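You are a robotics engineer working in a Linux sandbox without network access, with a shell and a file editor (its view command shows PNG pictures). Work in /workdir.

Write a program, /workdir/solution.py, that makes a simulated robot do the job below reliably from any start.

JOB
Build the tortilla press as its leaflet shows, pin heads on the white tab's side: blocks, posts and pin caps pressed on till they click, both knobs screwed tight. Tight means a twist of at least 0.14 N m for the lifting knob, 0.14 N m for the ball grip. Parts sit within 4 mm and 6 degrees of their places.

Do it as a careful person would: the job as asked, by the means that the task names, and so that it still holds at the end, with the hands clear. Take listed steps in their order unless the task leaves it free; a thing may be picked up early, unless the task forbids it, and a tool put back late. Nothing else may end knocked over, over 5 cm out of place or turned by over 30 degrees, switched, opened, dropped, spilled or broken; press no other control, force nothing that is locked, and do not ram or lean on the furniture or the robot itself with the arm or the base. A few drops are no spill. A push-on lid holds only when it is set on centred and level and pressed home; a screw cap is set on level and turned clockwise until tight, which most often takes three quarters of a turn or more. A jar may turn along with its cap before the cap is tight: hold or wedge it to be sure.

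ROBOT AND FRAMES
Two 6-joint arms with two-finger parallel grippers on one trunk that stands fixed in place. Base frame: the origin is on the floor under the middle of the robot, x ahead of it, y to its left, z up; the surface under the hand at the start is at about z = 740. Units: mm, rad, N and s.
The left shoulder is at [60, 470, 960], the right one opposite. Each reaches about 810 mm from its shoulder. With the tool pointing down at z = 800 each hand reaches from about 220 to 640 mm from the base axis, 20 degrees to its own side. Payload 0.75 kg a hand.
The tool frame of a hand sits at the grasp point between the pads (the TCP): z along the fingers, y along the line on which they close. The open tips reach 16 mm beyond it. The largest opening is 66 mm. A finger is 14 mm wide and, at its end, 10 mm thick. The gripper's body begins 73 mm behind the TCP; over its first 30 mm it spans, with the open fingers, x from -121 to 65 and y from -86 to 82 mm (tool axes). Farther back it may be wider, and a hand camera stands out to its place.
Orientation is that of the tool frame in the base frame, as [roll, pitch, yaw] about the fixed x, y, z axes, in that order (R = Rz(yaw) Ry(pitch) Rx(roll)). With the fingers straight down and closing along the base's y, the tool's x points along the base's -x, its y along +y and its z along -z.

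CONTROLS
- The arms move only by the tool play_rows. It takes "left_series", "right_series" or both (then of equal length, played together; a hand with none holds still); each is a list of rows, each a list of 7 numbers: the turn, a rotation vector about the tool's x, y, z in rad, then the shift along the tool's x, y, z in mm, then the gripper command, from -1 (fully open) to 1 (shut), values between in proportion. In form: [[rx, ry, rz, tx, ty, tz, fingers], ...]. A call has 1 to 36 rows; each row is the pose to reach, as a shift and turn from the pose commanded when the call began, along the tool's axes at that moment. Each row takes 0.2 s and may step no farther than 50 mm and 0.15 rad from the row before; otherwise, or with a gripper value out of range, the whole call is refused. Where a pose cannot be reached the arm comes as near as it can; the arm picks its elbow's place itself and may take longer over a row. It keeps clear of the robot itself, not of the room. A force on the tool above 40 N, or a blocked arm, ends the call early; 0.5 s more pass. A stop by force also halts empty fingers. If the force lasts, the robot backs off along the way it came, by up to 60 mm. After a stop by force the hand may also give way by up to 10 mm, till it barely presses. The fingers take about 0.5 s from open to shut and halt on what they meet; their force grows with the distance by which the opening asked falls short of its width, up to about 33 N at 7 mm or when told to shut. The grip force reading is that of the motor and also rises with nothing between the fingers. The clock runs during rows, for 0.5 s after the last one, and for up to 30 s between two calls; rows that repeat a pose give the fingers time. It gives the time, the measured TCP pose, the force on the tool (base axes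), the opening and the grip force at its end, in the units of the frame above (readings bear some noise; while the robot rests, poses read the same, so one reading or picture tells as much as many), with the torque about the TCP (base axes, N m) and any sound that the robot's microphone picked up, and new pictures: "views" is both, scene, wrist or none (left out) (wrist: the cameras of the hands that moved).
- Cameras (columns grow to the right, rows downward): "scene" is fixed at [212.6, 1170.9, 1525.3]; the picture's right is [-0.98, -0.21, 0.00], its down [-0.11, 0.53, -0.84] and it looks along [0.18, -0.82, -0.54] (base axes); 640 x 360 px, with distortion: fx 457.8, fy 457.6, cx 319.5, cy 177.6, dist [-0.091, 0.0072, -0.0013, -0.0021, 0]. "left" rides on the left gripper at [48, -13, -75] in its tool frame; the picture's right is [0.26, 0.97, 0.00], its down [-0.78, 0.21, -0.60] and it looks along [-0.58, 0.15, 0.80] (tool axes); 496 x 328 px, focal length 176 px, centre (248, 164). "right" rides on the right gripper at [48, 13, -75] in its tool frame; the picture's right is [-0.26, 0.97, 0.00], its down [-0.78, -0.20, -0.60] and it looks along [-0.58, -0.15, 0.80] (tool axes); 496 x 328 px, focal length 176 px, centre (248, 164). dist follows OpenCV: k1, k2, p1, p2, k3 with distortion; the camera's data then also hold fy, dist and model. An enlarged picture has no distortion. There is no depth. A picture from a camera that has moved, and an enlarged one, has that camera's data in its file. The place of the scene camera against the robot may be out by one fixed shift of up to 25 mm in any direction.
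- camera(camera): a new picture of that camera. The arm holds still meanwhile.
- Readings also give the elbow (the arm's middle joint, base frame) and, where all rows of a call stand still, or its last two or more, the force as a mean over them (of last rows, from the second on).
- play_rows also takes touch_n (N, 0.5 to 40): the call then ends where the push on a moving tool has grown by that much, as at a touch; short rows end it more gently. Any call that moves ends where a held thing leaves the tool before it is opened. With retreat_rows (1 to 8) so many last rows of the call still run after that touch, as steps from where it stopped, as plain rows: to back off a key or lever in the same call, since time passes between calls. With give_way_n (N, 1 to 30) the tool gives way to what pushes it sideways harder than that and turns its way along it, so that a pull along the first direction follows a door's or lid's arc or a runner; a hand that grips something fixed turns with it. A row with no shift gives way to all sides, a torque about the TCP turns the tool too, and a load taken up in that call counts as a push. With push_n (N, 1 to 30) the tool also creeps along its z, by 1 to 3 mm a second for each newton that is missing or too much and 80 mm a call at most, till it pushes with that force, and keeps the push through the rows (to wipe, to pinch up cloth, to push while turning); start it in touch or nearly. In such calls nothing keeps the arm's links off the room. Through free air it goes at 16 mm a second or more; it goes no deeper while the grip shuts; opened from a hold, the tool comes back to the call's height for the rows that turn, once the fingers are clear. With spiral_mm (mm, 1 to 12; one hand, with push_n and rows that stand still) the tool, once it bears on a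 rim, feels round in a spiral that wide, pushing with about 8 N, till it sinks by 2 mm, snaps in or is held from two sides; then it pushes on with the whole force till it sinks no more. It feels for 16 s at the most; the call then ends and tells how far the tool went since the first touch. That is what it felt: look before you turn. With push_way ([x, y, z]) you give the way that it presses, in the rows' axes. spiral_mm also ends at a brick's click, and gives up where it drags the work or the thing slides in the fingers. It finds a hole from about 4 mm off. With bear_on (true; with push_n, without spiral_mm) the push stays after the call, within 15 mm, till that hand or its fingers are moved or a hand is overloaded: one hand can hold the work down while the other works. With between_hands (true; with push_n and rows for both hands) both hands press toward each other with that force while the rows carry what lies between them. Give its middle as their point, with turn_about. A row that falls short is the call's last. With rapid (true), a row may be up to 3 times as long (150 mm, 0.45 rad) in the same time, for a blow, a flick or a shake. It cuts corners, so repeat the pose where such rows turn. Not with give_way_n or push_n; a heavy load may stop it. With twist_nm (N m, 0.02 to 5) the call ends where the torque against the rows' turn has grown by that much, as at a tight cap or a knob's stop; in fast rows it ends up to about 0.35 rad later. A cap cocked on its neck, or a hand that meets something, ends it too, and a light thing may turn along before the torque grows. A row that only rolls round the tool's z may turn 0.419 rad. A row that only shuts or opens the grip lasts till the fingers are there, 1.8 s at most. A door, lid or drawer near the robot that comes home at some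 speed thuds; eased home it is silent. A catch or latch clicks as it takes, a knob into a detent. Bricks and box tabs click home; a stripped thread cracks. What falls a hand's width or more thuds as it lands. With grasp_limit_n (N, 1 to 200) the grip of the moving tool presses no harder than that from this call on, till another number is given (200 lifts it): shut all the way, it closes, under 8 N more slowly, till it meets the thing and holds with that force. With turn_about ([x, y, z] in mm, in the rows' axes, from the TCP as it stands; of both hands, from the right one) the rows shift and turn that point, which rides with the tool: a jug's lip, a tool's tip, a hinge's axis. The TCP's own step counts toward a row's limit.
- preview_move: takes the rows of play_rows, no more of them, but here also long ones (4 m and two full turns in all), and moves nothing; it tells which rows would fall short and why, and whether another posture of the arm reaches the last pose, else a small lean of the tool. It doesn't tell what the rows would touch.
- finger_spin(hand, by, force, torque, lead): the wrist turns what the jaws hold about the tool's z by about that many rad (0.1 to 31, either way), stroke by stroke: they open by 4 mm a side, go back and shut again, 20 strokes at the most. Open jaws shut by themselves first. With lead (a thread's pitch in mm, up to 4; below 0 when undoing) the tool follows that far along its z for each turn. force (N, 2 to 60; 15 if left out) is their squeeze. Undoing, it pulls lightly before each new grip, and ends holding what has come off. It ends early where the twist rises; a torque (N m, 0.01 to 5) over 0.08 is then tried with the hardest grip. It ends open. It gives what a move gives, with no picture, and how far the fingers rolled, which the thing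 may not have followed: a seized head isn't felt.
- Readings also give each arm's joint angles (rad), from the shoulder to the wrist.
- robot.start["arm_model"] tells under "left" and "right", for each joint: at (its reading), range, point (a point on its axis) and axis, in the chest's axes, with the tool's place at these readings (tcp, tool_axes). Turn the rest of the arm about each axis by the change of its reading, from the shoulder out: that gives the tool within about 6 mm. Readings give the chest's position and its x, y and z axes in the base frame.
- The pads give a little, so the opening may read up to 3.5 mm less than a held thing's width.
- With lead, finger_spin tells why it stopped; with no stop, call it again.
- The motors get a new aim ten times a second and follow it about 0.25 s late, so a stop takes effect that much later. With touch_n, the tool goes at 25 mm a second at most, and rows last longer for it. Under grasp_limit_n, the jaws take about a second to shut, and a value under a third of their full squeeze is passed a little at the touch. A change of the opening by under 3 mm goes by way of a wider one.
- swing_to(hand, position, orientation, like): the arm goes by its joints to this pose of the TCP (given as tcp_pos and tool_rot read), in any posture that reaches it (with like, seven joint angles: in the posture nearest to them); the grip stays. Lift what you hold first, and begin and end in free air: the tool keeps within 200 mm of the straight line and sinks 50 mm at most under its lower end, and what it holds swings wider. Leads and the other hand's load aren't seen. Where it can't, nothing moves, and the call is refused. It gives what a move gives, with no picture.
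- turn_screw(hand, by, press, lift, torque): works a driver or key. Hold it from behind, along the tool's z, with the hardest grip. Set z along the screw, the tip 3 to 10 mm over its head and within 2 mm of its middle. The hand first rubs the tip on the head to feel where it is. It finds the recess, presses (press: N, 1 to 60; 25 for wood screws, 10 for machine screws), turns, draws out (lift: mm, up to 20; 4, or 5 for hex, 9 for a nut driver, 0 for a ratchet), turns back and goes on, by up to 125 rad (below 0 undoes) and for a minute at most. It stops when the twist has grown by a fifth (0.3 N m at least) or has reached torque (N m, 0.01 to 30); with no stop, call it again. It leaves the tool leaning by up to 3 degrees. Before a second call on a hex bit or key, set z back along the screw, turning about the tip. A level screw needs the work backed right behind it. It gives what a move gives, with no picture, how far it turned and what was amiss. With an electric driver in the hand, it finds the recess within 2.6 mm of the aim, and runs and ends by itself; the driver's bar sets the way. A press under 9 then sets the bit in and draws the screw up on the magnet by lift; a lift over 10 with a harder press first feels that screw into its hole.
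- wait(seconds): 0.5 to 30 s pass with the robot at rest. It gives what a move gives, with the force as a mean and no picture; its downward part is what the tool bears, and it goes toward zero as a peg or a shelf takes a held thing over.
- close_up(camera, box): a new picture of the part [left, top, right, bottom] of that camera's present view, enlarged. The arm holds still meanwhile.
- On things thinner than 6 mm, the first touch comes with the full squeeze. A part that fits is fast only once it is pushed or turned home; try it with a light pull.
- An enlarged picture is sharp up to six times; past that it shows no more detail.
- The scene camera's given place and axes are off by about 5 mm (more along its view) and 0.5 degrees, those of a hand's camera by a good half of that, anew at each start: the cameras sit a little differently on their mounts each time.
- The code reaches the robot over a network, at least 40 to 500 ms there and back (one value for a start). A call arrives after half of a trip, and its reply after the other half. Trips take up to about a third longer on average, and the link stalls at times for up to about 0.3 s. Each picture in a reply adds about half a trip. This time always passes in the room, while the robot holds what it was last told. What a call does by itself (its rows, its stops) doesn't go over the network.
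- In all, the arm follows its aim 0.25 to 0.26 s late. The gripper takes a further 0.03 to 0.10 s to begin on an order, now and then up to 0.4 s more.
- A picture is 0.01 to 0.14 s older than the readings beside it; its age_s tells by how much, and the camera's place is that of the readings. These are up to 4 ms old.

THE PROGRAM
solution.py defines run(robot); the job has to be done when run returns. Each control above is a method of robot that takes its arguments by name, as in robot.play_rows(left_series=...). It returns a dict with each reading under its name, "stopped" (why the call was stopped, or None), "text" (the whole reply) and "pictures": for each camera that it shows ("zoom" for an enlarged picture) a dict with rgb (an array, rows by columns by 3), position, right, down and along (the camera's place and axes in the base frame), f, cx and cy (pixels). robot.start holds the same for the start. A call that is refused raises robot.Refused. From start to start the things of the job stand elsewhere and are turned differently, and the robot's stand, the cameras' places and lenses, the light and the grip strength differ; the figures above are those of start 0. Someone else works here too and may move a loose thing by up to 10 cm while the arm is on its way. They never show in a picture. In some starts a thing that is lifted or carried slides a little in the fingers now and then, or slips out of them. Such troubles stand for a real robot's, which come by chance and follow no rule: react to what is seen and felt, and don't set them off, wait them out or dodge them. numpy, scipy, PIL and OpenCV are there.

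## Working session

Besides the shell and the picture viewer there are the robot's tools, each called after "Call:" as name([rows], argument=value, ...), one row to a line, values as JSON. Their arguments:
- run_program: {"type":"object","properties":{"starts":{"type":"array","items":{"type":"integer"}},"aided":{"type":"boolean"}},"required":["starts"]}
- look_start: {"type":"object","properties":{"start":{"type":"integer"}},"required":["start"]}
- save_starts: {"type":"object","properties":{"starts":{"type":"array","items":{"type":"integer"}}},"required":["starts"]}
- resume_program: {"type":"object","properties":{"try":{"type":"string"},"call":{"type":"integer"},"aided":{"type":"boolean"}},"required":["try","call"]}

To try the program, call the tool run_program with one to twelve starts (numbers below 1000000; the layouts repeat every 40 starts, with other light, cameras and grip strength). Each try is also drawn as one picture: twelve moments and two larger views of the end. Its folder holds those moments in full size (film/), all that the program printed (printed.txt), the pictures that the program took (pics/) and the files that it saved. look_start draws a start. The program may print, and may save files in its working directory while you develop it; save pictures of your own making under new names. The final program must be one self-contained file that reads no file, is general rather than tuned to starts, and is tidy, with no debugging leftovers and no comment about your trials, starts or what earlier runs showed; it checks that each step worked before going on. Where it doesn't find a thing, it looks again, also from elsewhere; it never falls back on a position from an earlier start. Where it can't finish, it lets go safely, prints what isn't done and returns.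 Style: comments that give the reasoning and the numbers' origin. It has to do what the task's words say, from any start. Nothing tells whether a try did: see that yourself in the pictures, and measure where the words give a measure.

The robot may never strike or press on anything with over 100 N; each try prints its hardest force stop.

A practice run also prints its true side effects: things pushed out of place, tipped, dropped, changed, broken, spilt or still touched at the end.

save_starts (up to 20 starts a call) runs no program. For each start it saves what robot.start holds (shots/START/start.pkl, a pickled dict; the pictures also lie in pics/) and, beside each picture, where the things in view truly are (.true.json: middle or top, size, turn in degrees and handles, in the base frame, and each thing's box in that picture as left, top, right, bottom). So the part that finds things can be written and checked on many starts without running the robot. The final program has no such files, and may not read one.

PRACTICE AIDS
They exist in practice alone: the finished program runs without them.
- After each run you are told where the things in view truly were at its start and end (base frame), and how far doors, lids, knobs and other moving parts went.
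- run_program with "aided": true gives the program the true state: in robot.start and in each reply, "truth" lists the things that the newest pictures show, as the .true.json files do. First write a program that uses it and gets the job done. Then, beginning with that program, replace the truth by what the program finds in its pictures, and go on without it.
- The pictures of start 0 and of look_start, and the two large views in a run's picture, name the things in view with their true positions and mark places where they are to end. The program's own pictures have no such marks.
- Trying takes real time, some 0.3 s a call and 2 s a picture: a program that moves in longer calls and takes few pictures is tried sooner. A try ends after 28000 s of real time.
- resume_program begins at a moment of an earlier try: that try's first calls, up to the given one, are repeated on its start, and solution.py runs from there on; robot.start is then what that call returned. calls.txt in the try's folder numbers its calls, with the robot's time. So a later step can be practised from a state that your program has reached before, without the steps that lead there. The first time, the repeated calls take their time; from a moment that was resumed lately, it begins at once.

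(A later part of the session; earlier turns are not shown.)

```bash
cd /workdir; cat src/e_arm.py src/f_world.py
```

```text
# ----------------------------------------------------------------------------------------------
# The arms
# ----------------------------------------------------------------------------------------------
# Lengths from the robot's arm model: shoulder to elbow, elbow to wrist, wrist to TCP.
UPPER_ARM, FOREARM, WRIST = np.array([59.55, 0.0, 300.0]), 300.0, 199.8
JOINTS = [0, 1, 3, 4, 5, 6]          # the readings' third angle is always 0
# Measured in free motion: how far each joint gives way (rad for each N m).
GIVE = np.array([14, 8, 7, 17, 17, 65]) / 1000
OPEN, EMPTY = 66.0, 2.5              # the thinnest thing to hold, a pin's shank, reads 4.5 mm or more
# The robot's own stand reaches this far ahead and this high (probed with preview_move, plus 12 mm).
STAND = (180.0, 858.0)
HAND_CORNERS = np.vstack([piece.corners for piece in HAND_BODY])


class Trouble(Exception):
    """A step didn't work out; it may be tried again. lost is a thing that has to be looked for."""

    def __init__(self, what, lost=None):
        super().__init__(what)
        self.lost = lost


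def about_y(angle):
    c, s = np.cos(angle), np.sin(angle)
    return np.array([[c, 0, s], [0, 1, 0], [-s, 0, c]])


def about_z(angle):
    c, s = np.cos(angle), np.sin(angle)
    return np.array([[c, -s, 0], [s, c, 0], [0, 0, 1]])


class Posture:
    def __init__(self, arm, q):
        waist = about_z(-arm.sign * q[0])
        self.upper = waist @ about_y(q[1])
        self.fore = waist @ about_y(q[1] + q[2])
        rolled = self.fore @ about_z(-arm.sign * q[3])
        R = rolled @ about_y(q[4]) @ about_z(-arm.sign * q[5])
        self.elbow = arm.shoulder + self.upper @ UPPER_ARM
        self.wrist = self.elbow + FOREARM * self.fore[:, 2]
        self.tool = frame(R, self.wrist + WRIST * R[:, 2])
        self.axes = np.array([-arm.sign * Z, waist[:, 1], waist[:, 1], -arm.sign * self.fore[:, 2],
                              rolled[:, 1], -arm.sign * R[:, 2]])
        self.pivots = np.array([arm.shoulder] * 2 + [self.elbow] + [self.wrist] * 3)

    def rates(self, point):
        """The shift of a point on the hand, and the hand's turn, for a turn of each joint."""
        return np.vstack([np.cross(self.axes, point - self.pivots).T, self.axes.T])

    def torques(self, point, force, torque=(0, 0, 0)):
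        return self.rates(point).T @ np.r_[np.asarray(force) / 1000, torque]

    def sag(self):
        """How far each command must lie from its joint to bear the arm's weight (fitted to the
        readings in many postures)."""
        links = np.array([self.upper[:, 2], self.fore[:, 2], self.tool[:3, 2]])
        weights = [[0, 0, 0], [15.5, 12, 3.8], [0, 9.5, 2.4], [0, 0, 7], [0, 0, 6], [0, 0, 0]]
        return np.sum(self.axes @ np.cross(links, Z).T * weights, 1) / 1000

    def friction(self):
        """How far each joint trails its command as it moves; the shoulder does so more under load."""
        return np.array([3, 7.7 + 340 * abs(self.sag()[1]), 7.5, 3, 3.5, 3]) / 1000


class Arm:
    """Joint angles here are always those that the motors read; poses are the true ones, as far
    as the pictures have told the difference."""

    def __init__(self, link, belief, corner, side, start):
        self.link, self.corner, self.side, self.sign = link, corner, side, 1 if side == "left" else -1
        self.shoulder = np.round(start["chest position"]) + (60, 470 * self.sign, 0)
        self.q, self.opening = None, OPEN
        # The part in the fingers, the same if the arm bears it, how it was taken, what it rode on
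        # before, and the seat that it is bound for.
        self.held = self.load = self.hold = self.taken_from = self.fitting = None
        self.zero = Offset(belief, np.zeros(6), np.diag(np.array([1, 1, 1, 2.5, 2.5, 2.5]) * DEG) ** 2)
        self.flex = Offset(belief, [0, -0.42, -0.44, 0, 0, 0], np.diag([0, 0.25, 0.27, 0.6, 0.5, 0]) ** 2)
        self.drift = Offset(belief, np.zeros(6), spread_of(0.8, 0.25))
        self.read(start)
        self.lens = Picture(start["pictures"][side])
        self.tint = np.zeros(2)
        self.read_mount = inv(Posture(self, self.q).tool) @ self.lens.read
        self.mount = Offset(belief, self.read_mount, spread_of(2.5, 0.3))
        self.command, self.ways, self.trims = self.felt_command, np.ones(6, int), np.zeros((2, 6))

    # Where the arm is
    def angles(self, tool):
        """The joint angles that give a pose (or each of an array of them), with the elbow up and the
        wrist bent down. Out of reach, the elbow's angle says so by being straight."""
        x, y, z = np.moveaxis(tool[..., :3, 3] - WRIST * tool[..., :3, 2] - self.shoulder, -1, 0)
        upper, out = np.linalg.norm(UPPER_ARM), np.hypot(x, y)
        bend = np.arccos(np.clip((out ** 2 + z ** 2 - upper ** 2 - FOREARM ** 2) / (2 * upper * FOREARM), -1, 1))
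        lean = np.arctan2(out, z) - np.arctan2(FOREARM * np.sin(bend), upper + FOREARM * np.cos(bend))
        crank, heading = np.arctan2(UPPER_ARM[0], UPPER_ARM[2]), np.arctan2(y, x)
        c, s, cos, sin = np.cos(heading), np.sin(heading), np.cos(lean + bend), np.sin(lean + bend)
        fore = np.stack([c * cos, s * cos, -sin, -s, c, 0 * c, c * sin, s * sin, cos], -1)
        R = fore.reshape(x.shape + (3, 3)) @ tool[..., :3, :3]
        return np.stack([-self.sign * heading, lean - crank, bend + crank,
                         -self.sign * np.arctan2(R[..., 1, 2], R[..., 0, 2]), np.arccos(np.clip(R[..., 2, 2], -1, 1)),
                         -self.sign * np.arctan2(R[..., 2, 1], -R[..., 2, 0])], -1)

    def sag(self, q, force=(0, 0, 0)):
        """As Posture.sag, with the load's weight and a force that the TCP exerts."""
        posture, weight = Posture(self, q), WEIGHTS.get(self.load.kind, 0) if self.load else 0
        return posture.sag() + GIVE * posture.torques(posture.tool[:3, 3], force + weight * Z)

    def true_posture(self, q):
        return Posture(self, q + self.zero.value + self.flex.value * self.sag(q))

    def pose_at(self, q):
        return nudged(self.true_posture(q).tool, self.drift.value)

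    def solve(self, tool):
        q = self.angles(tool @ inv(nudged(np.eye(4), self.drift.value))) - self.zero.value
        return q - self.flex.value * self.sag(q)

    def effort(self, tool):
        """How awkward a pose is: 0 is easy, infinite is out of reach. Near a straight elbow or wrist
        the joints must go far for a small step of the hand, and friction spoils the aim."""
        _, _, elbow, twist, bend, roll = np.moveaxis(self.angles(tool) - self.zero.value, -1, 0)
        room = np.stack([elbow - 0.42, 1.9 - abs(twist), bend - 0.2, 2.1 - bend, 2.95 - abs(roll)], -1)
        cost = np.clip(1 - room / [0.55, 1.0, 0.4, 0.2, 0.3], 0, 1) ** 2 @ [3, 1, 1, 1, 1]
        x, z = (tool[..., k, :3] @ HAND_CORNERS.T + tool[..., k, 3:] for k in (0, 2))
        free = (tool[..., 0, 3] > 205) & ((x > STAND[0]) | (z > STAND[1])).all(-1)
        return np.where(free & self.has_room(tool) & (room.min(-1) > 0), cost, np.inf)[()]

    def has_room(self, tool, slack=0.0):
        """Whether the hand's body keeps clear of the leaflet and of the next kit on the table. The
        leaflet stands behind all parts, over 400 mm from the table's edge, and leans back by 27
        degrees. The next kit begins 780 mm from the table's end and is up to 80 mm high."""
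        x, y, z = (tool[..., k, :3] @ HAND_CORNERS.T + tool[..., k, 3:] for k in range(3))
        leaflet = np.maximum(tool[..., 0, 3:], self.corner[0] + 375) + 30 + 0.45 * (z - TABLE)
        return ((x < leaflet + slack) & ((y < self.corner[1] + 790) | (z > TABLE + 88 - slack))).all(-1)

    def raised(self, pose, height):
        """A pose lifted to a height, and drawn in if that is out of reach."""
        if height > pose[2, 3]:
            pose = moved(pose, (height - pose[2, 3]) * Z)
            for _ in range(12):
                if self.angles(pose)[2] < 0.45:
                    pose = moved(pose, 8 * unit((self.shoulder - pose[:3, 3]) * [1, 1, 0]))
        return pose

    @property
    def pose(self):
        return self.pose_at(self.q)

    @property
    def eye(self):
        return self.pose @ self.mount.value

    def known(self):
        posture = self.true_posture(self.q)
        rates = np.kron(np.eye(2), posture.tool[:3, :3].T) @ posture.rates(posture.tool[:3, 3])
        return self.pose, rates @ self.zero.rates + rates * self.sag(self.q) @ self.flex.rates + self.drift.rates

    def known_eye(self):
        return self.mount.upon(*self.known())

    def read(self, reply):
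        def value(name):
            return reply[f"{self.side}_{name}"]

        roll, pitch, yaw = value("tool_rot")
        tool = frame(rot(yaw * Z) @ rot(pitch * Y) @ rot(roll * X), value("tcp_pos"))
        self.arrive(self.angles(tool))
        self.gap = value("finger_gap")
        self.force = np.array(reply.get(f"{self.side}_mean force", value("wrist_force")), float)
        self.twist = -float(np.dot(value("torque"), tool[:3, 2]))
        # The forces are reckoned from the motors, so they tell how far off the command lies.
        posture = Posture(self, self.q)
        self.strain = GIVE * posture.torques(posture.wrist, self.force, value("torque"))
        self.felt_command = Posture(self, self.q + posture.sag() - self.strain).tool

    def arrive(self, q):
        """The error that the joints' zeros and flex don't explain changes over about 150 mm."""
        if self.q is not None:
            way = difference(Posture(self, self.q).tool, Posture(self, q).tool)
            keep = np.exp(-(np.linalg.norm(way[:3]) + 150 * np.linalg.norm(way[3:])) / 150)
            self.drift.value *= keep
            self.drift.loosen((1 - keep ** 2) * spread_of(0.8, 0.25), keep)
        self.q = q

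    # Moving
    def lead(self, q, force=(0, 0, 0)):
        """The joints' commands that bring them to these angles, with a force at the TCP. Each is
        led by its friction in the way that it is going, and by what has been learnt about that way."""
        return q + self.sag(q, force) + (2 * self.ways - 1) * Posture(self, q).friction() + self.trims[self.ways, range(6)]

    def commands(self, path):
        poses, before = [], self.q
        for q in path:
            self.ways, before = np.where(np.abs(q - before) > 0.0004, q > before, self.ways), q
            poses.append(Posture(self, self.lead(q)).tool)
        return poses

    def rows(self, poses):
        """The poses, with more put in wherever a step is longer than a row may be."""
        steps, before = [], self.command
        for pose in poses:
            way = own_difference(before, pose)
            limit = 0.41 if np.abs(way[:5]).max() < 1e-6 else 0.145
            count = int(max(np.linalg.norm(way[:3]) / 48, np.linalg.norm(way[3:]) / limit)) + 1
            steps += [between(before, pose, (k + 1) / count) for k in range(count)]
            before = pose
        return steps

    def series(self, poses):
        ways = [own_difference(self.command, pose) for pose in poses]
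        return [[*map(float, way[3:]), *map(float, way[:3]), float(1 - 2 * self.opening / OPEN)] for way in ways]

    def play(self, poses, **options):
        """Goes through commanded poses."""
        while poses:
            poses = self.rows(poses)
            now, poses = poses[:36], poses[36:]
            self.link.play({self: now}, **options)

    def follow(self, path):
        self.play(self.commands(path))

    def line(self, goal, speed=150.0, ease=True, start=None):
        """Joint angles for a straight way to a pose, slow at its end; speed in mm a second."""
        start = self.pose if start is None else start
        way = difference(start, goal)
        length = max(np.linalg.norm(way[:3]), 200 * np.linalg.norm(way[3:]), 1e-6)
        left, step = [0.0], 1.5 if ease else speed / 5
        while left[-1] + step < length:
            left.append(left[-1] + step)
            step = min(2 * step, speed / 5)
        return [self.solve(between(goal, start, rest / length)) for rest in left[::-1]]

    def miss(self, goal, point):
        """How far a point of the hand (in its own axes) is from where the goal has it, and the turn."""
        return difference(self.pose @ shift(*point), goal @ shift(*point))

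    def close_in(self, goal, way, within, point=(0, 0, 0), tries=8):
        """Brings a point of the hand within so many mm of a goal, from which it will go on along a way.
        The joints stick and slip by 2 to 4 mrad, so small corrections fail. But a slow run-up
        from the same side ends in much the same place each time, and that can be trimmed."""
        q = self.solve(goal)
        back = self.solve(moved(goal, -3 * way)) - q
        self.ways = np.where(np.abs(back) > 0.0005, back < 0, self.ways)
        back -= (2 * self.ways - 1) * (2 * Posture(self, q).friction() + 0.009)
        trims = self.trims.copy()
        for count in range(tries):
            aim = self.lead(q)
            self.play([Posture(self, aim + share * back).tool for share in (0.6, 1, 0.7, 0.4, 0.2, 0.1, 0, 0)])
            # Friction alone may show as 15 N, or hold a joint back by 12 mrad more than usual, but not both.
            if np.linalg.norm(self.force) > 15 and np.abs(self.trims[self.ways, range(6)] + q - self.q).max() > 0.012:
                self.trims = trims
                raise Trouble("something is in the hand's way")
            self.learn(q, 0.35 if count else 0.7)
            miss = self.miss(goal, point)
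            along = miss[:3] @ way
            if max(np.linalg.norm(miss[:3] - along * way), abs(along) / 2.5, 40 * np.linalg.norm(miss[3:])) < within:
                return

    def learn(self, q, share):
        """The joints should have come to these angles. Most of the miss holds for either way."""
        step = share * np.clip(q - self.q, -0.02, 0.02)
        self.trims += 0.75 * step
        self.trims[self.ways, range(6)] += 0.25 * step

    def glide(self, goal, speed=60.0):
        """Straight on to a pose. Joints that have hardly any way to go are left as they stick."""
        path = self.line(goal, speed)
        way = path[-1] - self.solve(frame(goal[:3, :3], self.pose[:3, 3]))
        way = np.where(np.abs(path[-1] - self.q) > 0.02, path[-1] - self.q, way)
        self.ways = np.where(np.abs(way) > 0.008, way > 0, self.ways)
        self.play([Posture(self, self.lead(q)).tool for q in path + path[-1:]])

    def leaning(self, goal, force, yielding=False):
        """Commands that lean on what holds the hand at a goal. They are worked out joint by joint,
        so that the force has no part that would shove the work sideways. A yielding hand only
        stands against the force: it is not helped over its own friction."""
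        q = self.solve(goal)
        aim = q + self.sag(q, force) + self.trims.mean(0) if yielding else self.lead(q, force)
        return [Posture(self, q).tool for q in np.linspace(self.angles(self.command), aim, 6)[[1, 2, 3, 4, 5, 5, 5]]]

    def set_fingers(self, opening, rows=2, **options):
        self.opening = float(np.clip(opening, 0, OPEN))
        self.play([self.command] * rows, **options)

    # Looking
    def shoot(self, points=None, margin=0.0, finest=0.2):
        """A picture of these points of the room with a margin round them, or of the whole view.
        It is not enlarged beyond finest mm to a pixel."""
        size = np.array([self.lens.width, self.lens.height], float)
        middle, share = size / 2, 1.0
        if points is not None:
            seen = apply(inv(self.eye), points)
            pixels, depth = self.lens.project(seen), np.maximum(seen[:, 2:], 30)
            room = 1.2 * margin * self.lens.f / depth
            low, high = np.clip((pixels - room).min(0), 0, size), np.clip((pixels + room).max(0), 0, size)
            share = np.clip(max(*(high - low) / size, finest * self.lens.f / np.median(depth)), 1 / 6, 1)
            middle = np.clip((low + high) / 2, share * size / 2, size - share * size / 2)
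        return self.enlarge(middle - share * size / 2, share)

    def enlarge(self, corner, share):
        size = np.array([self.lens.width, self.lens.height], float)
        corners = np.r_[corner, corner + share * size].clip(0, np.r_[size, size])
        reply = self.link.call("close_up", camera=self.side, box=[float(v) for v in corners])
        picture = Picture(reply["pictures"]["zoom"], self.tint)
        self.arrive(self.angles(picture.read @ inv(self.read_mount)))
        return picture


class Link:
    """Calls the robot and hands the readings to both arms. It also keeps count of the sounds:
    a part snaps as it clicks home, and pops if it comes loose again."""

    def __init__(self, robot):
        self.robot, self.arms, self.reply = robot, [], robot.start
        self.snaps, self.pops, self.cracked = 0, 0, False

    def call(self, control, **arguments):
        try:
            self.reply = getattr(self.robot, control)(**arguments)
        except self.robot.Refused as refusal:
            raise Trouble(f"the robot refused: {refusal}") from None
        sounds = " ".join(line for line in self.reply["text"].splitlines() if line.startswith("heard"))
        self.snaps += sounds.count("snap")
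        self.pops += sounds.count("pop")
        self.cracked |= "crack" in sounds
        if "clock" in self.reply:
            for arm in self.arms:
                arm.read(self.reply)
        return self.reply

    def play(self, moves, **options):
        """One call of rows, for one arm or both."""
        series = {f"{arm.side}_series": arm.series(poses) for arm, poses in moves.items()}
        stopped = self.call("play_rows", **series, **options)["stopped"]
        for arm, poses in moves.items():
            # After a stop the robot takes the measured pose for its command.
            arm.command = Posture(arm, arm.q).tool if stopped else poses[-1]
        for arm in self.arms:
            if arm.held and arm.gap < EMPTY:
                part = arm.held
                part.ride_on(None if arm.load else arm.taken_from)
                arm.held = arm.load = None
                raise Trouble(f"the {part.kind} slipped out of the fingers", lost=part)
        if stopped and not ("twist_nm" in options and "torque" in stopped):
            raise Trouble(f"the arm was stopped: {stopped}")
# ----------------------------------------------------------------------------------------------
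# The room: what is in the way, and what the cameras see of it
# ----------------------------------------------------------------------------------------------
FOREARM_SHAPE = Shape([box((-35, 35), (-35, 35), (-30, FOREARM))], margin=5)


def gap_between(shape, pose, others, enough):
    """The clearance between a shape and others, or enough."""
    points = apply(pose, shape.skin)
    low, high = points.min(0), points.max(0)
    for other, other_pose in others:
        middle = apply(other_pose, other.middle)
        if enough > 0 and np.linalg.norm(middle - middle.clip(low, high)) < other.reach + enough:
            enough = other.distance(apply(inv(other_pose), points), enough)
            enough = shape.distance(apply(inv(pose) @ other_pose, other.skin), enough)
    return enough


def nearest(shape, pose, others, enough):
    """The same, with the table among the others."""
    return gap_between(shape, pose, others, min(enough, (shape.skin @ pose[2, :3]).min() + pose[2, 3] - TABLE))


def least_support(kind):
    """True fits have a support of 0.65 and more, false ones up to 0.55. Steel shows its edges less well."""
    return 0.4 if kind in PIN_LENGTH else 0.58


class World:
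    def __init__(self, robot):
        self.link, self.belief, self.things = Link(robot), Belief(), []
        self.corner = np.full(2, np.inf)   # of the table, nearest and farthest right, once it has been seen
        self.arms = self.link.arms = [Arm(self.link, self.belief, self.corner, side, robot.start) for side in ("left", "right")]

    def other(self, arm):
        return self.arms[arm is self.arms[0]]

    def all(self, kind):
        return [thing for thing in self.things if thing.kind == kind]

    # Moving about
    def obstacles(self, arm=None, skip=()):
        found = [(thing.shape, thing.pose) for thing in self.things if thing not in skip and not (arm and thing is arm.load)]
        if arm:
            other = self.other(arm)
            posture = other.true_posture(other.q)
            found += [(hand(round(other.gap)), other.pose), (FOREARM_SHAPE, frame(posture.fore, posture.elbow))]
        return found

    def tops(self, skip):
        """A function that tells how high the things within 20 mm of points stand. Beyond the
        table's edges, and by the leaflet and the next kit, nothing can be put down."""
        image = np.full((330, 200), TABLE, np.float32)
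        pieces = [apply(pose, piece.corners) for shape, pose in self.obstacles(skip=skip) for piece in shape.pieces]
        for corners in sorted(pieces, key=lambda corners: corners[:, 2].max()):
            outline = cv2.convexHull(np.round((corners[:, :2] - (100, -500)) / 4).astype(np.int32))
            cv2.fillConvexPoly(image, outline, float(corners[:, 2].max()))
        image = cv2.dilate(image, cv2.getStructuringElement(cv2.MORPH_ELLIPSE, (11, 11)))

        def tops(points, edges=True):
            cells = np.round((points[..., :2] - (100, -500)) / 4).astype(int).clip(0, (199, 329))
            off = edges & ((points[..., :2] < self.corner + 25) | (points[..., :2] > self.corner + (385, 755))).any(-1)
            return np.where(off, np.inf, image[cells[..., 1], cells[..., 0]])

        return tops

    def clearance(self, arm, tools, enough, skip=()):
        """How near the hand and its load come to anything in these poses, or enough."""
        if not arm.has_room(np.array(tools), 10).all():
            return 0.0
        obstacles = self.obstacles(arm, skip)
        for tool in tools:
            enough = nearest(hand(round(max(arm.gap, arm.opening))), tool, obstacles, enough)
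            if arm.load:
                enough = nearest(arm.load.shape, tool @ arm.load.place.value, obstacles, enough)
        return enough

    def travel(self, arm, goal):
        """Up, across by the joints, and down; no higher than is needed to pass 20 mm clear of
        everything, so that a part that slips has no long fall."""
        start = arm.pose
        lowest = min(start[2, 3], goal[2, 3])
        for height in np.arange(lowest, max(lowest + 1, TABLE + 300), 20):
            first, last = arm.raised(start, height), arm.raised(goal, height)
            a, b = arm.solve(first), arm.solve(last)
            coarse = [arm.pose_at(q) for q in np.linspace(a, b, 9)]
            steps = np.array([difference(*pair) for pair in zip(coarse, coarse[1:])]).reshape(8, 2, 3)
            count = int(8 * (np.linalg.norm(steps, axis=2) / [44, 0.135]).max()) + 1
            if self.clearance(arm, [arm.pose_at(q) for q in np.linspace(a, b, 2 * count + 1)], 20) >= 20:
                break
        path = [arm.q] + ([] if first is start else arm.line(first, 200, ease=False))
        path += list(np.linspace(a, b, count + 1)[1:])
        path += [] if last is goal else arm.line(goal, 200, ease=False, start=last)
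        # Shorter steps at the end, so that the arm doesn't swing past the goal.
        arm.follow(path[1:-1] + [path[-2] + share * (path[-1] - path[-2]) for share in (0.6, 0.9, 1.0)])

    def park(self, arm):
        goal = frame(DOWN, (330, 440 * arm.sign, TABLE + 270))
        if np.linalg.norm(arm.pose[:3, 3] - goal[:3, 3]) > 50:
            self.travel(arm, goal)

    # Seeing
    def blockers(self, arm, thing):
        back = inv(arm.eye)
        others = self.obstacles(arm, [thing])
        if arm.load not in (None, thing):
            others.append((arm.load.shape, arm.load.pose))
        return [(fingers(round(arm.gap)), inv(arm.mount.value))] + [(shape, back @ pose) for shape, pose in others]

    def expect(self, arm, thing):
        """Where a thing should be in the camera's frame, the rates, and how sure that is."""
        guess, rates = relative(arm.known_eye(), thing.known())
        return guess, rates, self.belief.spread(rates) + spread_of(0.05, 0.02)

    def frame_up(self, arm, thing, start=None):
        """A picture of what can be seen of a thing."""
        guess, _, spread = self.expect(arm, thing)
        if start is not None:
            guess, spread = inv(arm.eye) @ start, spread_of(1, 1)
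        outline = Outline(arm.lens, thing.shape, guess, self.blockers(arm, thing), spacing=2)
        points = apply(arm.eye @ guess, outline.points if len(outline.points) > 3 else thing.shape.corners)
        return arm.shoot(points, 4 + 2.5 * np.sqrt(np.trace(spread[:3, :3]) / 2))

    def see(self, arm, thing, start=None):
        """Finds a thing near where it is expected, or near a start, and learns from it."""
        picture = self.frame_up(arm, thing, start)
        guess, rates, spread = self.expect(arm, thing)
        fit = Fit([picture], thing.shape, guess, spread, self.blockers(arm, thing), start if start is None else inv(arm.eye) @ start)
        found = fit.support >= least_support(thing.kind) and fit.surprise < 5.5
        if found:
            self.belief.settle(rates, spread, own_difference(guess, fit.pose), fit.spread)
        return found

    def best_of(self, arm, thing, shape, picture, guesses):
        """Of several (pose in the room, spread) guesses for a thing, the one that fits best: its
        index and its fit. A few edges fit anywhere, so they count for less."""
        back, blockers = inv(arm.eye), self.blockers(arm, thing)
        fits = [Fit([picture], shape, back @ pose, spread, blockers) for pose, spread in guesses]
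        for fit in fits:
            fit.support *= min(fit.count / 40, 1) * (fit.surprise < 5.5)
        return max(enumerate(fits), key=lambda entry: entry[1].support * (1 + entry[1].details / 2))

    def in_sight(self, arm, thing):
        """How many mm of a thing's edges the camera should see."""
        outline = Outline(arm.lens, thing.shape, self.expect(arm, thing)[0], self.blockers(arm, thing), most=2000)
        return np.sum(4 / outline.scale)

    def find_fingers(self, arm):
        """The fingertips in the picture tell how the camera sits on the hand."""
        shape = fingers(round(arm.gap))
        picture = arm.shoot(apply(arm.pose, [(0, side * (arm.gap / 2 + 8), 8) for side in (1, -1)]), 12)
        guess, rates = relative(arm.known_eye(), arm.known())
        spread = self.belief.spread(rates) + spread_of(0.3, 0.1)
        fit = Fit([picture], shape, guess, spread)
        if fit.support > 0.6:
            self.belief.settle(rates, spread, own_difference(guess, fit.pose), fit.spread)
        return fit.support > 0.6

    def overlook(self, target, distance, arms, heading=0.0):
        """Brings a camera to where it has a point in the open band above the fingers, and gives its
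        arm. If it can, it looks from the robot's side, or from so many degrees round from there."""
        views = []
        for arm, yaw, lean in itertools.product(arms, range(-180, 180, 20), (0, 10, 20, 32, 44, -12, -24)):
            R = rot((heading + yaw) * DEG * Z) @ DOWN @ rot(-lean * DEG * Y)
            sight = np.array([-np.sin(13 * DEG), 0, np.cos(13 * DEG)])
            tool = frame(R, target - R @ (arm.mount.value[:3, 3] + distance * sight))
            views.append((arm.effort(tool) + abs(yaw) / 60 + (lean / 30) ** 2, arm, tool))
        for cost, arm, tool in sorted(views, key=lambda view: view[0]):
            if np.isfinite(cost) and nearest(hand(OPEN), tool, self.obstacles(), 25) >= 25:
                self.park(self.other(arm))
                arm.opening = OPEN
                self.travel(arm, tool)
                return arm
        return None
```

```bash
cd /workdir; cat src/g_plan.py
```

```text
# ----------------------------------------------------------------------------------------------
# Ways to hold the parts, and the choice among them
# ----------------------------------------------------------------------------------------------
PINCH = 10.0     # the pads take a part about this far along the fingers from the TCP
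RELAY = 1.5      # what a stop on the way costs, in the measure of Arm.effort


class Grip:
    """The tool's pose in a part's frame. The fingers close along one of the part's axes. They come
    down along another, leaning by some degrees, till their lowest corner is level with a point."""

    def __init__(self, point, closing, up, lean, width, room=12.0, cost=0.0):
        R = np.array([np.cross(closing, -up), closing, -up]).T @ rot(-lean * DEG * Y)
        corner = (16 - PINCH) * np.cos(lean * DEG) + 7 * abs(np.sin(lean * DEG))
        self.pose = frame(R, point + corner * up - PINCH * R[:, 2])
        self.width, self.opening, self.cost = width, min(width + room, OPEN), cost
        self.up, self.square = up, self

    def slanted(self, degrees):
        """The same grip with the hand leaning sideways, for a part that is out of reach otherwise.
        The part tips as the pads shut, and ends in the square grip."""
        grip = copy.copy(self)
        along = unit(np.cross(self.pose[:3, 1], self.up))
        pinch = apply(self.pose, PINCH * Z)
        lift = (self.opening / 2 + 10) * abs(np.sin(degrees * DEG)) - 1.5
        grip.pose = shift(*(pinch + lift * self.up)) @ turn(degrees * DEG * along) @ shift(*-pinch) @ self.pose
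        grip.cost = self.cost + abs(degrees) / 8
        return grip


def grips_of(kind):
    """The grips with which a part can be fitted."""
    ways = {"block": [(8 * Z, Y, Z, 16), (8 * Z, X, Z, 40)],
            "post": [(32 * Z, Y, Z, 16), (48 * Z, Y, Z, 16, 12, 0.2), (32 * Z, X, Z, 40)],
            "disc": [((0, -89, 6.5), Y, Z, 15), ((0, -89, 5), X, Z, 22, 12, 1.0)],
            "plate": [((-4, 0, 23), Y, Z, 30)],
            "lever": [((30, 0, 4), Y, Z, 20), ((-10, 0, 4), Y, Z, 20, 12, 0.5), ((-50, 0, 4), Y, Z, 20, 12, 2.0)],
            "long pin": [((0, 6, -8), X, -Y, 17, 8)],
            "short pin": [((0, 6, -8), X, -Y, 17, 8)],
            "cap": [((0, 3, 11), X, -Y, 16, 8)],
            "knob": [(7 * Z, Y, Z, 24.5)],
            "ball": [(16 * Z, Y, Z, 30)]}[kind]
    sides = (1,) if kind in ("block", "post", "knob", "ball") else (1, -1)
    grips = [Grip(point, side * closing, up, lean, *more) for point, closing, up, *more in ways for side in sides
             for lean in (0, 12, 24, 34, 42, -12, -24, -34)]
    # The camera looks towards the tool's -x, where it should see the end that has to go in.
    ahead, cost = {"plate": (-X, 1.0), "lever": (X, 1.0), "long pin": (Z, 6.0), "short pin": (Z, 6.0)}.get(kind, (X, 0))
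    for grip in grips:
        grip.cost += cost * (grip.pose[:3, 0] @ ahead > 0)
    return grips


def spare_grips(kind):
    """Grips that only move a part on the table: on a pin's shank, on the lever's ends, and from all
    round on what may have fallen over. Over a table the hand can lean by 50 degrees to the camera's
    side and by 40 to the other, which is just a quarter turn. The fingertips stay 3 mm inside the
    part's faces, so that it can be set down on any of them."""
    if kind in ("lever", *PIN_LENGTH):
        ways = [(x * X + 4 * Z, Y, Z, 20) for x in (70, -75)] if kind == "lever" else [((0, 3.5, 27), X, -Y, 8)]
        return [Grip(point, side * closing, up, lean, width, cost=3.0) for point, closing, up, width in ways
                for side in (1, -1) for lean in (0, 24, 42, -24)]
    middle, halves = {"block": (13 * Z, (20, 8, 13)), "post": (38 * Z, (20, 8, 27)), "knob": (10 * Z, (12.25, 12.25, 10)),
                      "ball": (24.5 * Z, (15, 15, 15)), "cap": (7.5 * Z, (8, 8, 7.5))}.get(kind, (None, None))
    grips = []
    for closing in () if middle is None else (X,) if kind in ROUND else (X, Y):
        for quarter, lean in itertools.product(range(4), (0, 20, 40, -20, -40)):
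            grip = Grip(middle, closing, rot(quarter * np.pi / 2 * closing) @ Z, lean, 2 * closing @ halves, cost=1.0)
            across, _, along = np.abs(grip.pose[:3, :3].T)
            over = (16 - PINCH) * along + 7 * across - np.array(halves) + 3
            back = max(0, *(over / np.maximum(along, 0.3))[along > 0.3])
            grip.pose[:3, 3] = middle - (PINCH + back) * grip.pose[:3, 2]
            grips.append(grip)
    return grips


def prods_of(kind):
    """Poses of the shut fingers that bear on a pin's head, or on the top of a block or post."""
    if kind in PIN_LENGTH:
        point, up, out, face = np.array([0, 5, -HEAD]), -Y, -Z, np.vstack([ring(8, 16), ring(4, 8)]) - HEAD * Z
    else:
        point, up, out = SHAPES[kind].pieces[0].high[2] * Z, Z, Z
        face = point + np.array(list(itertools.product(np.linspace(-12, 12, 9), np.linspace(-7, 7, 5), [0])))
    backs, prods = np.arange(-8, 30, 0.5), []
    for yaw, lean in itertools.product(range(0, 360, 30), (0, 14, 28, 42, -14, -28)):
        prod = Grip(point, rot(yaw * DEG * up) @ X, up, lean, 0, 0)
        points = apply(inv(prod.pose), face - backs[:, None, None] * out)
        inside = np.any([(piece.distance(points) < 0).any(1) for piece in hand(0).pieces], 0)
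        if inside.any() and backs[inside].max() < 14:
            prod.pose = moved(prod.pose, backs[inside].max() * out)
            prods.append(prod)
    return prods


GRIPS = {kind: grips_of(kind) for kind in SHAPES if kind not in ("base", "rest")}
ALL_GRIPS = {kind: grips + spare_grips(kind) for kind, grips in GRIPS.items()}
PRODS = {kind: prods_of(kind) for kind in ("block", "post", *PIN_LENGTH)}
# Points on the underside of the hand, no more than 45 mm apart.
UNDERSIDE = np.array([(x, y, z) for xs, ys, z in (((-35, 0, 35), (-86, -43, 0, 43, 86), -73), ((68,), (-28, 0, 28), -68),
                                                  ((-78, -121), (-26, 0, 26), -92), ((-22, 22), (-40, 0, 40), -40),
                                                  ((-121, 38), (0,), -152)) for x in xs for y in ys], float)


def awkward(arm, tools):
    """A leaning tool sees and presses less well, and a slanting grip rolls the part as it shuts."""
    cost = arm.effort(tools) + 2 * (1 + tools[..., 2, 2]) + 6 * tools[..., 2, 1] ** 2
    return np.where((tools[..., 2, 2] < -0.6) & (abs(tools[..., 2, 1]) < 0.6), cost, np.inf)


def lies_well(part):
    return abs(part.pose[2, 2] - LAYS[part.kind][0][2, 2]) < 0.3


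class Hold:
    """One hand on a part that stands in some pose."""

    def __init__(self, cost=np.inf, arm=None, grip=None, pose=None):
        self.cost, self.arm, self.grip, self.pose = cost, arm, grip, pose


def cheapest(holds):
    return min(holds, key=lambda hold: hold.cost, default=Hold())


class Planner:
    def __init__(self, world):
        self.world = world

    def hold(self, arm, part, grip, poses, opening, more=(), before=40 * Z):
        """Of some poses of a part, the one in which an arm holds it best by a grip. The hand must
        also reach a place before it, from which it comes."""
        obstacles, best = self.world.obstacles(skip=[part]) + list(more), Hold()
        costs = awkward(arm, np.array([np.eye(4), shift(*before)])[:, None] @ poses @ grip.pose).max(0) + grip.cost / 2
        for k in np.argsort(costs):
            if costs[k] >= best.cost:
                break
            tools = [moved(poses[k] @ grip.pose, lift * Z) for lift in (0, 25)]
            room = min(nearest(palm(round(opening)), tool, obstacles, 14) for tool in tools)
            cost = costs[k] + ((14 - room) / 6) ** 2
            if room < 4 or cost >= best.cost:
                continue
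            room = min(nearest(hand(round(opening)), tool, obstacles, 5) for tool in tools)
            sight = apply(tools[1], arm.mount.value[:3, 3]), apply(poses[k], part.shape.middle)
            hidden = any(shape.hides(apply(inv(pose), sight[1:]), apply(inv(pose), sight[0]))[0] for shape, pose in obstacles)
            # A fingertip that may graze something is a last resort.
            cost += (5 - room) / 8 + 3 * max(1 - room, 0) + hidden
            if room > -1 and cost < best.cost:
                best = Hold(cost, arm, grip, poses[k])
        return best

    def prod(self, part, pose, arms, more=()):
        """The best way to push on a part with the shut fingers."""
        best = Hold()
        ways = [(awkward(arm, pose @ prod.pose), arm, prod) for arm in arms for prod in PRODS[part.kind]]
        for cost, arm, prod in sorted(ways, key=lambda way: way[0]):
            if cost < best.cost:
                best = cheapest([best, self.hold(arm, part, prod, pose[None], 0, more)])
        if best.arm is None:
            raise Trouble(f"no hand can push the {part.kind}")
        return best

    def takes(self, part):
        poses, arms, grips = likenesses(part.kind, part.pose), self.world.arms, ALL_GRIPS[part.kind]
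        takes = [self.hold(arm, part, grip, poses, grip.opening) for arm in arms for grip in grips]
        if cheapest(takes).cost > 1.5 and part.holder is None:
            takes += [self.hold(arm, part, grip.slanted(degrees), poses, grip.opening)
                      for arm in arms for grip in grips for degrees in (12, -12, 22, -22)]
        return [take for take in takes if take.arm]

    def puts(self, part, goal, before):
        # What is to be screwed on must lie along the wrist's axis.
        goals, grips = likenesses(part.kind, goal), GRIPS[part.kind][:1 if part.kind in ("knob", "ball") else None]
        puts = [self.hold(arm, part, grip, goals, grip.width + 6, before=before) for arm in self.world.arms for grip in grips]
        return [put for put in puts if put.arm]

    def plan(self, part, puts, relay):
        """How to take a part up and how to put it down. Where no hand does well at both its place
        and the goal, it is put down on the way, where the other hand or another grip gets it;
        relay is what that costs. A part that has fallen over may need up to three such stops."""
        takes, ways = self.takes(part), list(itertools.product(self.world.arms, ALL_GRIPS[part.kind]))
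        takes = [cheapest(take for take in takes if (take.arm, take.grip.square) == way) for way in ways]
        puts = [cheapest(put for put in puts if (put.arm, put.grip) == way) for way in ways]
        first, last = np.array([take.cost for take in takes]), 2 * np.array([put.cost for put in puts])
        best = np.argmin(first + last)
        if first[best] + last[best] > first.min() + last.min() + relay:
            lays = LAYS[part.kind][:1 if lies_well(part) else None]
            spots, costs = self.spots(part, lays, [(arm, grip.pose, grip.opening) for arm, grip in ways])
            stop, to_go = costs + [[grip.cost / 2] for _, grip in ways], last
            for _ in range(3):
                onward = stop + (stop + to_go[:, None]).min(0) + relay
                to_go = np.minimum(last, onward.min(1))
            best = np.argmin(first + to_go)
            if to_go[best] < last[best] and np.isfinite(first[best]):
                arm, grip = ways[best]
                for k in np.argsort(onward[best])[:min(150, np.count_nonzero(onward[best] < last[best]))]:
                    taker, next_grip = ways[np.argmin(stop[:, k] + to_go)]
                    pose = self.roomy(part, spots[k], arm, grip.pose, grip.opening)
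                    if pose is not None and self.roomy(part, spots[k], taker, next_grip.pose, next_grip.opening) is not None:
                        return takes[best], Hold(stop[best, k], arm, grip, pose), False
        if np.isinf(first[best] + last[best]):
            raise Trouble(f"no hand can take the {part.kind} to its place")
        return takes[best], puts[best], True

    def roomy(self, part, poses, arm, tool, opening):
        """The handiest of some poses of a part in which the hand on it stays 12 mm from all else."""
        costs, obstacles = awkward(arm, poses @ tool), self.world.obstacles(skip=[part])
        for k in np.argsort(costs):
            if costs[k] < min(costs.min() + 1, np.inf) and gap_between(hand(round(opening)), poses[k] @ tool, obstacles, 12) >= 12:
                return poses[k]
        return None

    def aside(self, arm, shun):
        """A place for a load, held as it is now; near the hand, but not near some points."""
        part = arm.load
        pose, opening = likenesses(part.kind, part.pose)[0], min(arm.gap + 12, OPEN)
        tool, lays = inv(pose) @ arm.pose, sorted(LAYS[part.kind], key=lambda lay: -lay[2, :3] @ pose[2, :3])
        spots, (costs,) = self.spots(part, lays, [(arm, tool, opening)])
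        places = np.array([poses[0, :3, 3] for poses in spots])
        costs += np.linalg.norm(places - part.middle, axis=1) / 250 + 2 * (np.abs([poses[0, 2, 2] for poses in spots]
                                                                                  - LAYS[part.kind][0][2, 2]) > 0.3)
        costs += sum(3 * (np.linalg.norm(places - point, axis=1) < reach + part.shape.reach) for point, reach in shun)
        for k in np.argsort(costs)[:min(300, np.isfinite(costs).sum())]:
            spot = self.roomy(part, spots[k], arm, tool, opening)
            if spot is not None:
                return spot @ inv(pose) @ part.pose
        raise Trouble(f"there is no room to put the {part.kind} down")

    def stroke(self, part):
        """The hold for screwing a knob, and how far the wrist can roll to either side from it. The
        fingers, 4 mm open, keep as far from the rest of the press as leaves a useful stroke."""
        grip, obstacles, best = GRIPS[part.kind][0], self.world.obstacles(skip=[part]), (Hold(), 0.0)
        step, poses = np.pi / 12, likenesses(part.kind, part.pose)
        rooms = np.array([nearest(hand(round(grip.width + 9)), moved(pose @ grip.pose, -6 * Z), obstacles, 9) for pose in poses])
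        for arm in self.world.arms:
            costs, rolls = awkward(arm, poses @ grip.pose), arm.angles(poses @ grip.pose)[:, 5]
            for k, half in itertools.product(range(24), range(1, 7)):
                span = np.arange(k - half, k + half + 1) % 24
                cost = costs[span].mean() + 4 / half + ((9 - rooms[span].min()) / 4) ** 2
                if rooms[span].min() > 1.5 and np.ptp(rolls[span]) < 4 and cost < best[0].cost:
                    best = (Hold(cost, arm, grip, poses[k]), half * step)
        if best[0].arm is None:
            raise Trouble(f"there is no room to turn the {part.kind}")
        return best

    def spots(self, part, lays, ways):
        """Free places on the table for a part, each as the poses in which it looks the same there,
        and what each way to hold it (arm, tool in the part's frame, opening) costs at each."""
        tops = self.world.tops(skip=[part])
        places = np.array([(*self.world.corner + (x, y), 0) for x in range(35, 380, 25) for y in range(35, 750, 25)])
        spots, costs = [], []
        for lay in lays:
            alike = inv(lay) @ likenesses(part.kind, lay)
            stands = part.kind in ROUND and abs(lay[2, 2]) > 0.9
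            alike = alike[[0, 12]] if part.kind in ROUND and not stands else alike
            turns = [turn(yaw * DEG * Z) @ lay for yaw in range(0, 1 if stands else 360, 20)]
            poses = np.array([moved(pose, place) for pose in turns
                              for place in places[(tops(apply(pose, part.shape.skin[::3]) + places[:, None]) <= TABLE).all(1)]])
            poses = poses.reshape(-1, 1, 4, 4) @ alike
            spots += list(poses)
            # What is dropped near an edge may fall off the table.
            risk = np.clip(1 - (poses[:, 0, :2] @ np.r_[part.shape.middle, 1] - self.world.corner).min(1) / 120, 0, 1) ** 2
            costs.append([risk + self.costs_at(arm, poses @ tool, opening, tops).min(1) for arm, tool, opening in ways])
        return spots, np.hstack(costs)

    def costs_at(self, arm, tools, opening, tops):
        costs = np.full(tools.shape[:2], np.inf)
        near = tools[..., 2, 2] < -0.6
        costs[near] = awkward(arm, tools[near])
        near = costs < 3
        points = np.vstack([UNDERSIDE, [(0, side * (opening / 2 + 8), 16) for side in (1, -1)]])
        points = np.swapaxes(tools[near][:, :3, :3] @ points.T + tools[near][:, :3, 3:], 1, 2)
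        room = points[..., 2] - tops(points, edges=False)
        body = room[:, :-2].min(1)
        costs[near] += np.where((body > 5) & (room[:, -2:].min(1) > 1), np.clip(1 - body / 30, 0, 1), np.inf)
        return np.where(near, costs, np.inf)

    def slide(self, base, plate, cappings):
        """Where the press has to stand for both hands to work on its pins, and for one to screw
        the ball on; and the hold on the plate's pad that takes it there. None if it stands well."""
        world, start = self.world, base.pose
        steps = np.array([(0, 0, 0), *itertools.product(range(-120, 61, 20), range(-280, 41, 20), range(-90, 91, 15))])
        poses = np.array([moved(start @ turn(yaw * DEG * Z), (x, y, 0)) for x, y, yaw in steps])
        balls = likenesses("ball", LEVER_SEAT @ shift(*LEVER_STUD))[::3] @ GRIPS["ball"][0].pose
        costs = sum(capping.costs(poses).min((1, 2)) for capping in cappings)
        costs += 2 * np.min([awkward(arm, poses[:, None] @ balls).min(1) for arm in world.arms], 0)
        stay = costs[0]
        takes = sorted(self.takes(plate), key=lambda take: take.cost)[:10]
        holding = np.array([take.cost + awkward(take.arm, poses @ plate.place.value @ take.grip.pose) for take in takes])
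        # A turn strains the blocks more than a shift does.
        costs += RELAY + holding.min(0, initial=np.inf) / 2 + np.hypot(*steps.T[:2]) / 250 + np.abs(steps[:, 2]) / 60
        loose = [thing for thing in world.things if thing.root is not base]
        obstacles = [(thing.shape, thing.pose) for thing in loose]
        board = Shape([box((-115, 115), (-75, 75), (0, DECK)), box((-12, 12), (-97, -75), (15, 40))])
        best = (stay, None)
        for k in np.argsort(costs)[:600]:
            if costs[k] >= best[0]:
                break
            take, way = takes[np.argmin(holding[:, k])], [between(start, poses[k], share) for share in np.linspace(0, 1, 9)]
            room = [gap_between(board, pose, obstacles, 12) for pose in way]
            corners = np.array([apply(pose, board.pieces[0].corners)[:, :2] for pose in way]) - world.corner
            if (min(room) < min(12, room[0] - 1) or corners.min() < min(20, corners[0].min() - 1) or corners[..., 0].max() > 375
                    or np.isinf(take.arm.effort(np.array(way) @ plate.place.value @ take.grip.pose)).any()):
                continue
            base.place.value = poses[k]
            cost = costs[k] + sum(cheapest(self.takes(part)).cost for part in loose if part.kind == "cap") / 2
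            base.place.value = start
            if cost < best[0]:
                best = (cost, (take, poses[k]))
        if np.isinf(best[0]):
            raise Trouble("there is no room to slide the press to where both hands reach it")
        return best[1]


class Capping:
    """A pin slides freely in its holes, so one hand has to back its head while the other presses
    the cap on. These are the pairs of poses, on the press, in which the two hands keep clear of
    the press and of each other."""

    def __init__(self, world, base, pin):
        self.arms, self.pin, self.seat = world.arms, pin, CAP_SEATS[pin.kind]
        press = [(thing.shape, inv(base.pose) @ thing.pose) for thing in world.things
                 if thing.root is base and thing is not pin]

        def clear(tool, opening, room):
            return (gap_between(hand(opening), tool, press, room) >= room and gap_between(palm(opening), tool, press, 6) >= 6
                    and apply(tool, HAND_CORNERS)[:, 2].min() > 5)

        self.holds = [(grip, seat) for seat in likenesses("cap", self.seat)[[0, 1, -1]] for grip in GRIPS["cap"]
                      if clear(seat @ grip.pose, 22, 2)]
        stops = [PIN_SEATS[pin.kind] @ prod.pose for prod in PRODS[pin.kind]]
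        self.stops = np.array([tool for tool in stops if clear(tool, 0, 3)])
        self.apart = np.array([[gap_between(hand(0), stop, [(hand(22), seat @ grip.pose)], 9) >= 9 for stop in self.stops]
                               for grip, seat in self.holds])

    def costs(self, poses):
        """For poses of the press: the cost by pose, arm that holds the cap, and hold."""
        costs = np.full((len(poses), 2, len(self.holds)), np.inf)
        for side, arm in enumerate(self.arms):
            backing = np.array([awkward(self.arms[1 - side], poses @ stop) for stop in self.stops])
            for k, (grip, seat) in enumerate(self.holds):
                costs[:, side, k] = 2 * awkward(arm, poses @ seat @ grip.pose) + backing[self.apart[k]].min(0, initial=np.inf)
        return costs

    def puts(self, pose):
        costs = self.costs(pose[None])[0]
        return [Hold(costs[side, k] / 2, arm, grip, pose @ seat) for side, arm in enumerate(self.arms)
                for k, (grip, seat) in enumerate(self.holds) if np.isfinite(costs[side, k])]
```

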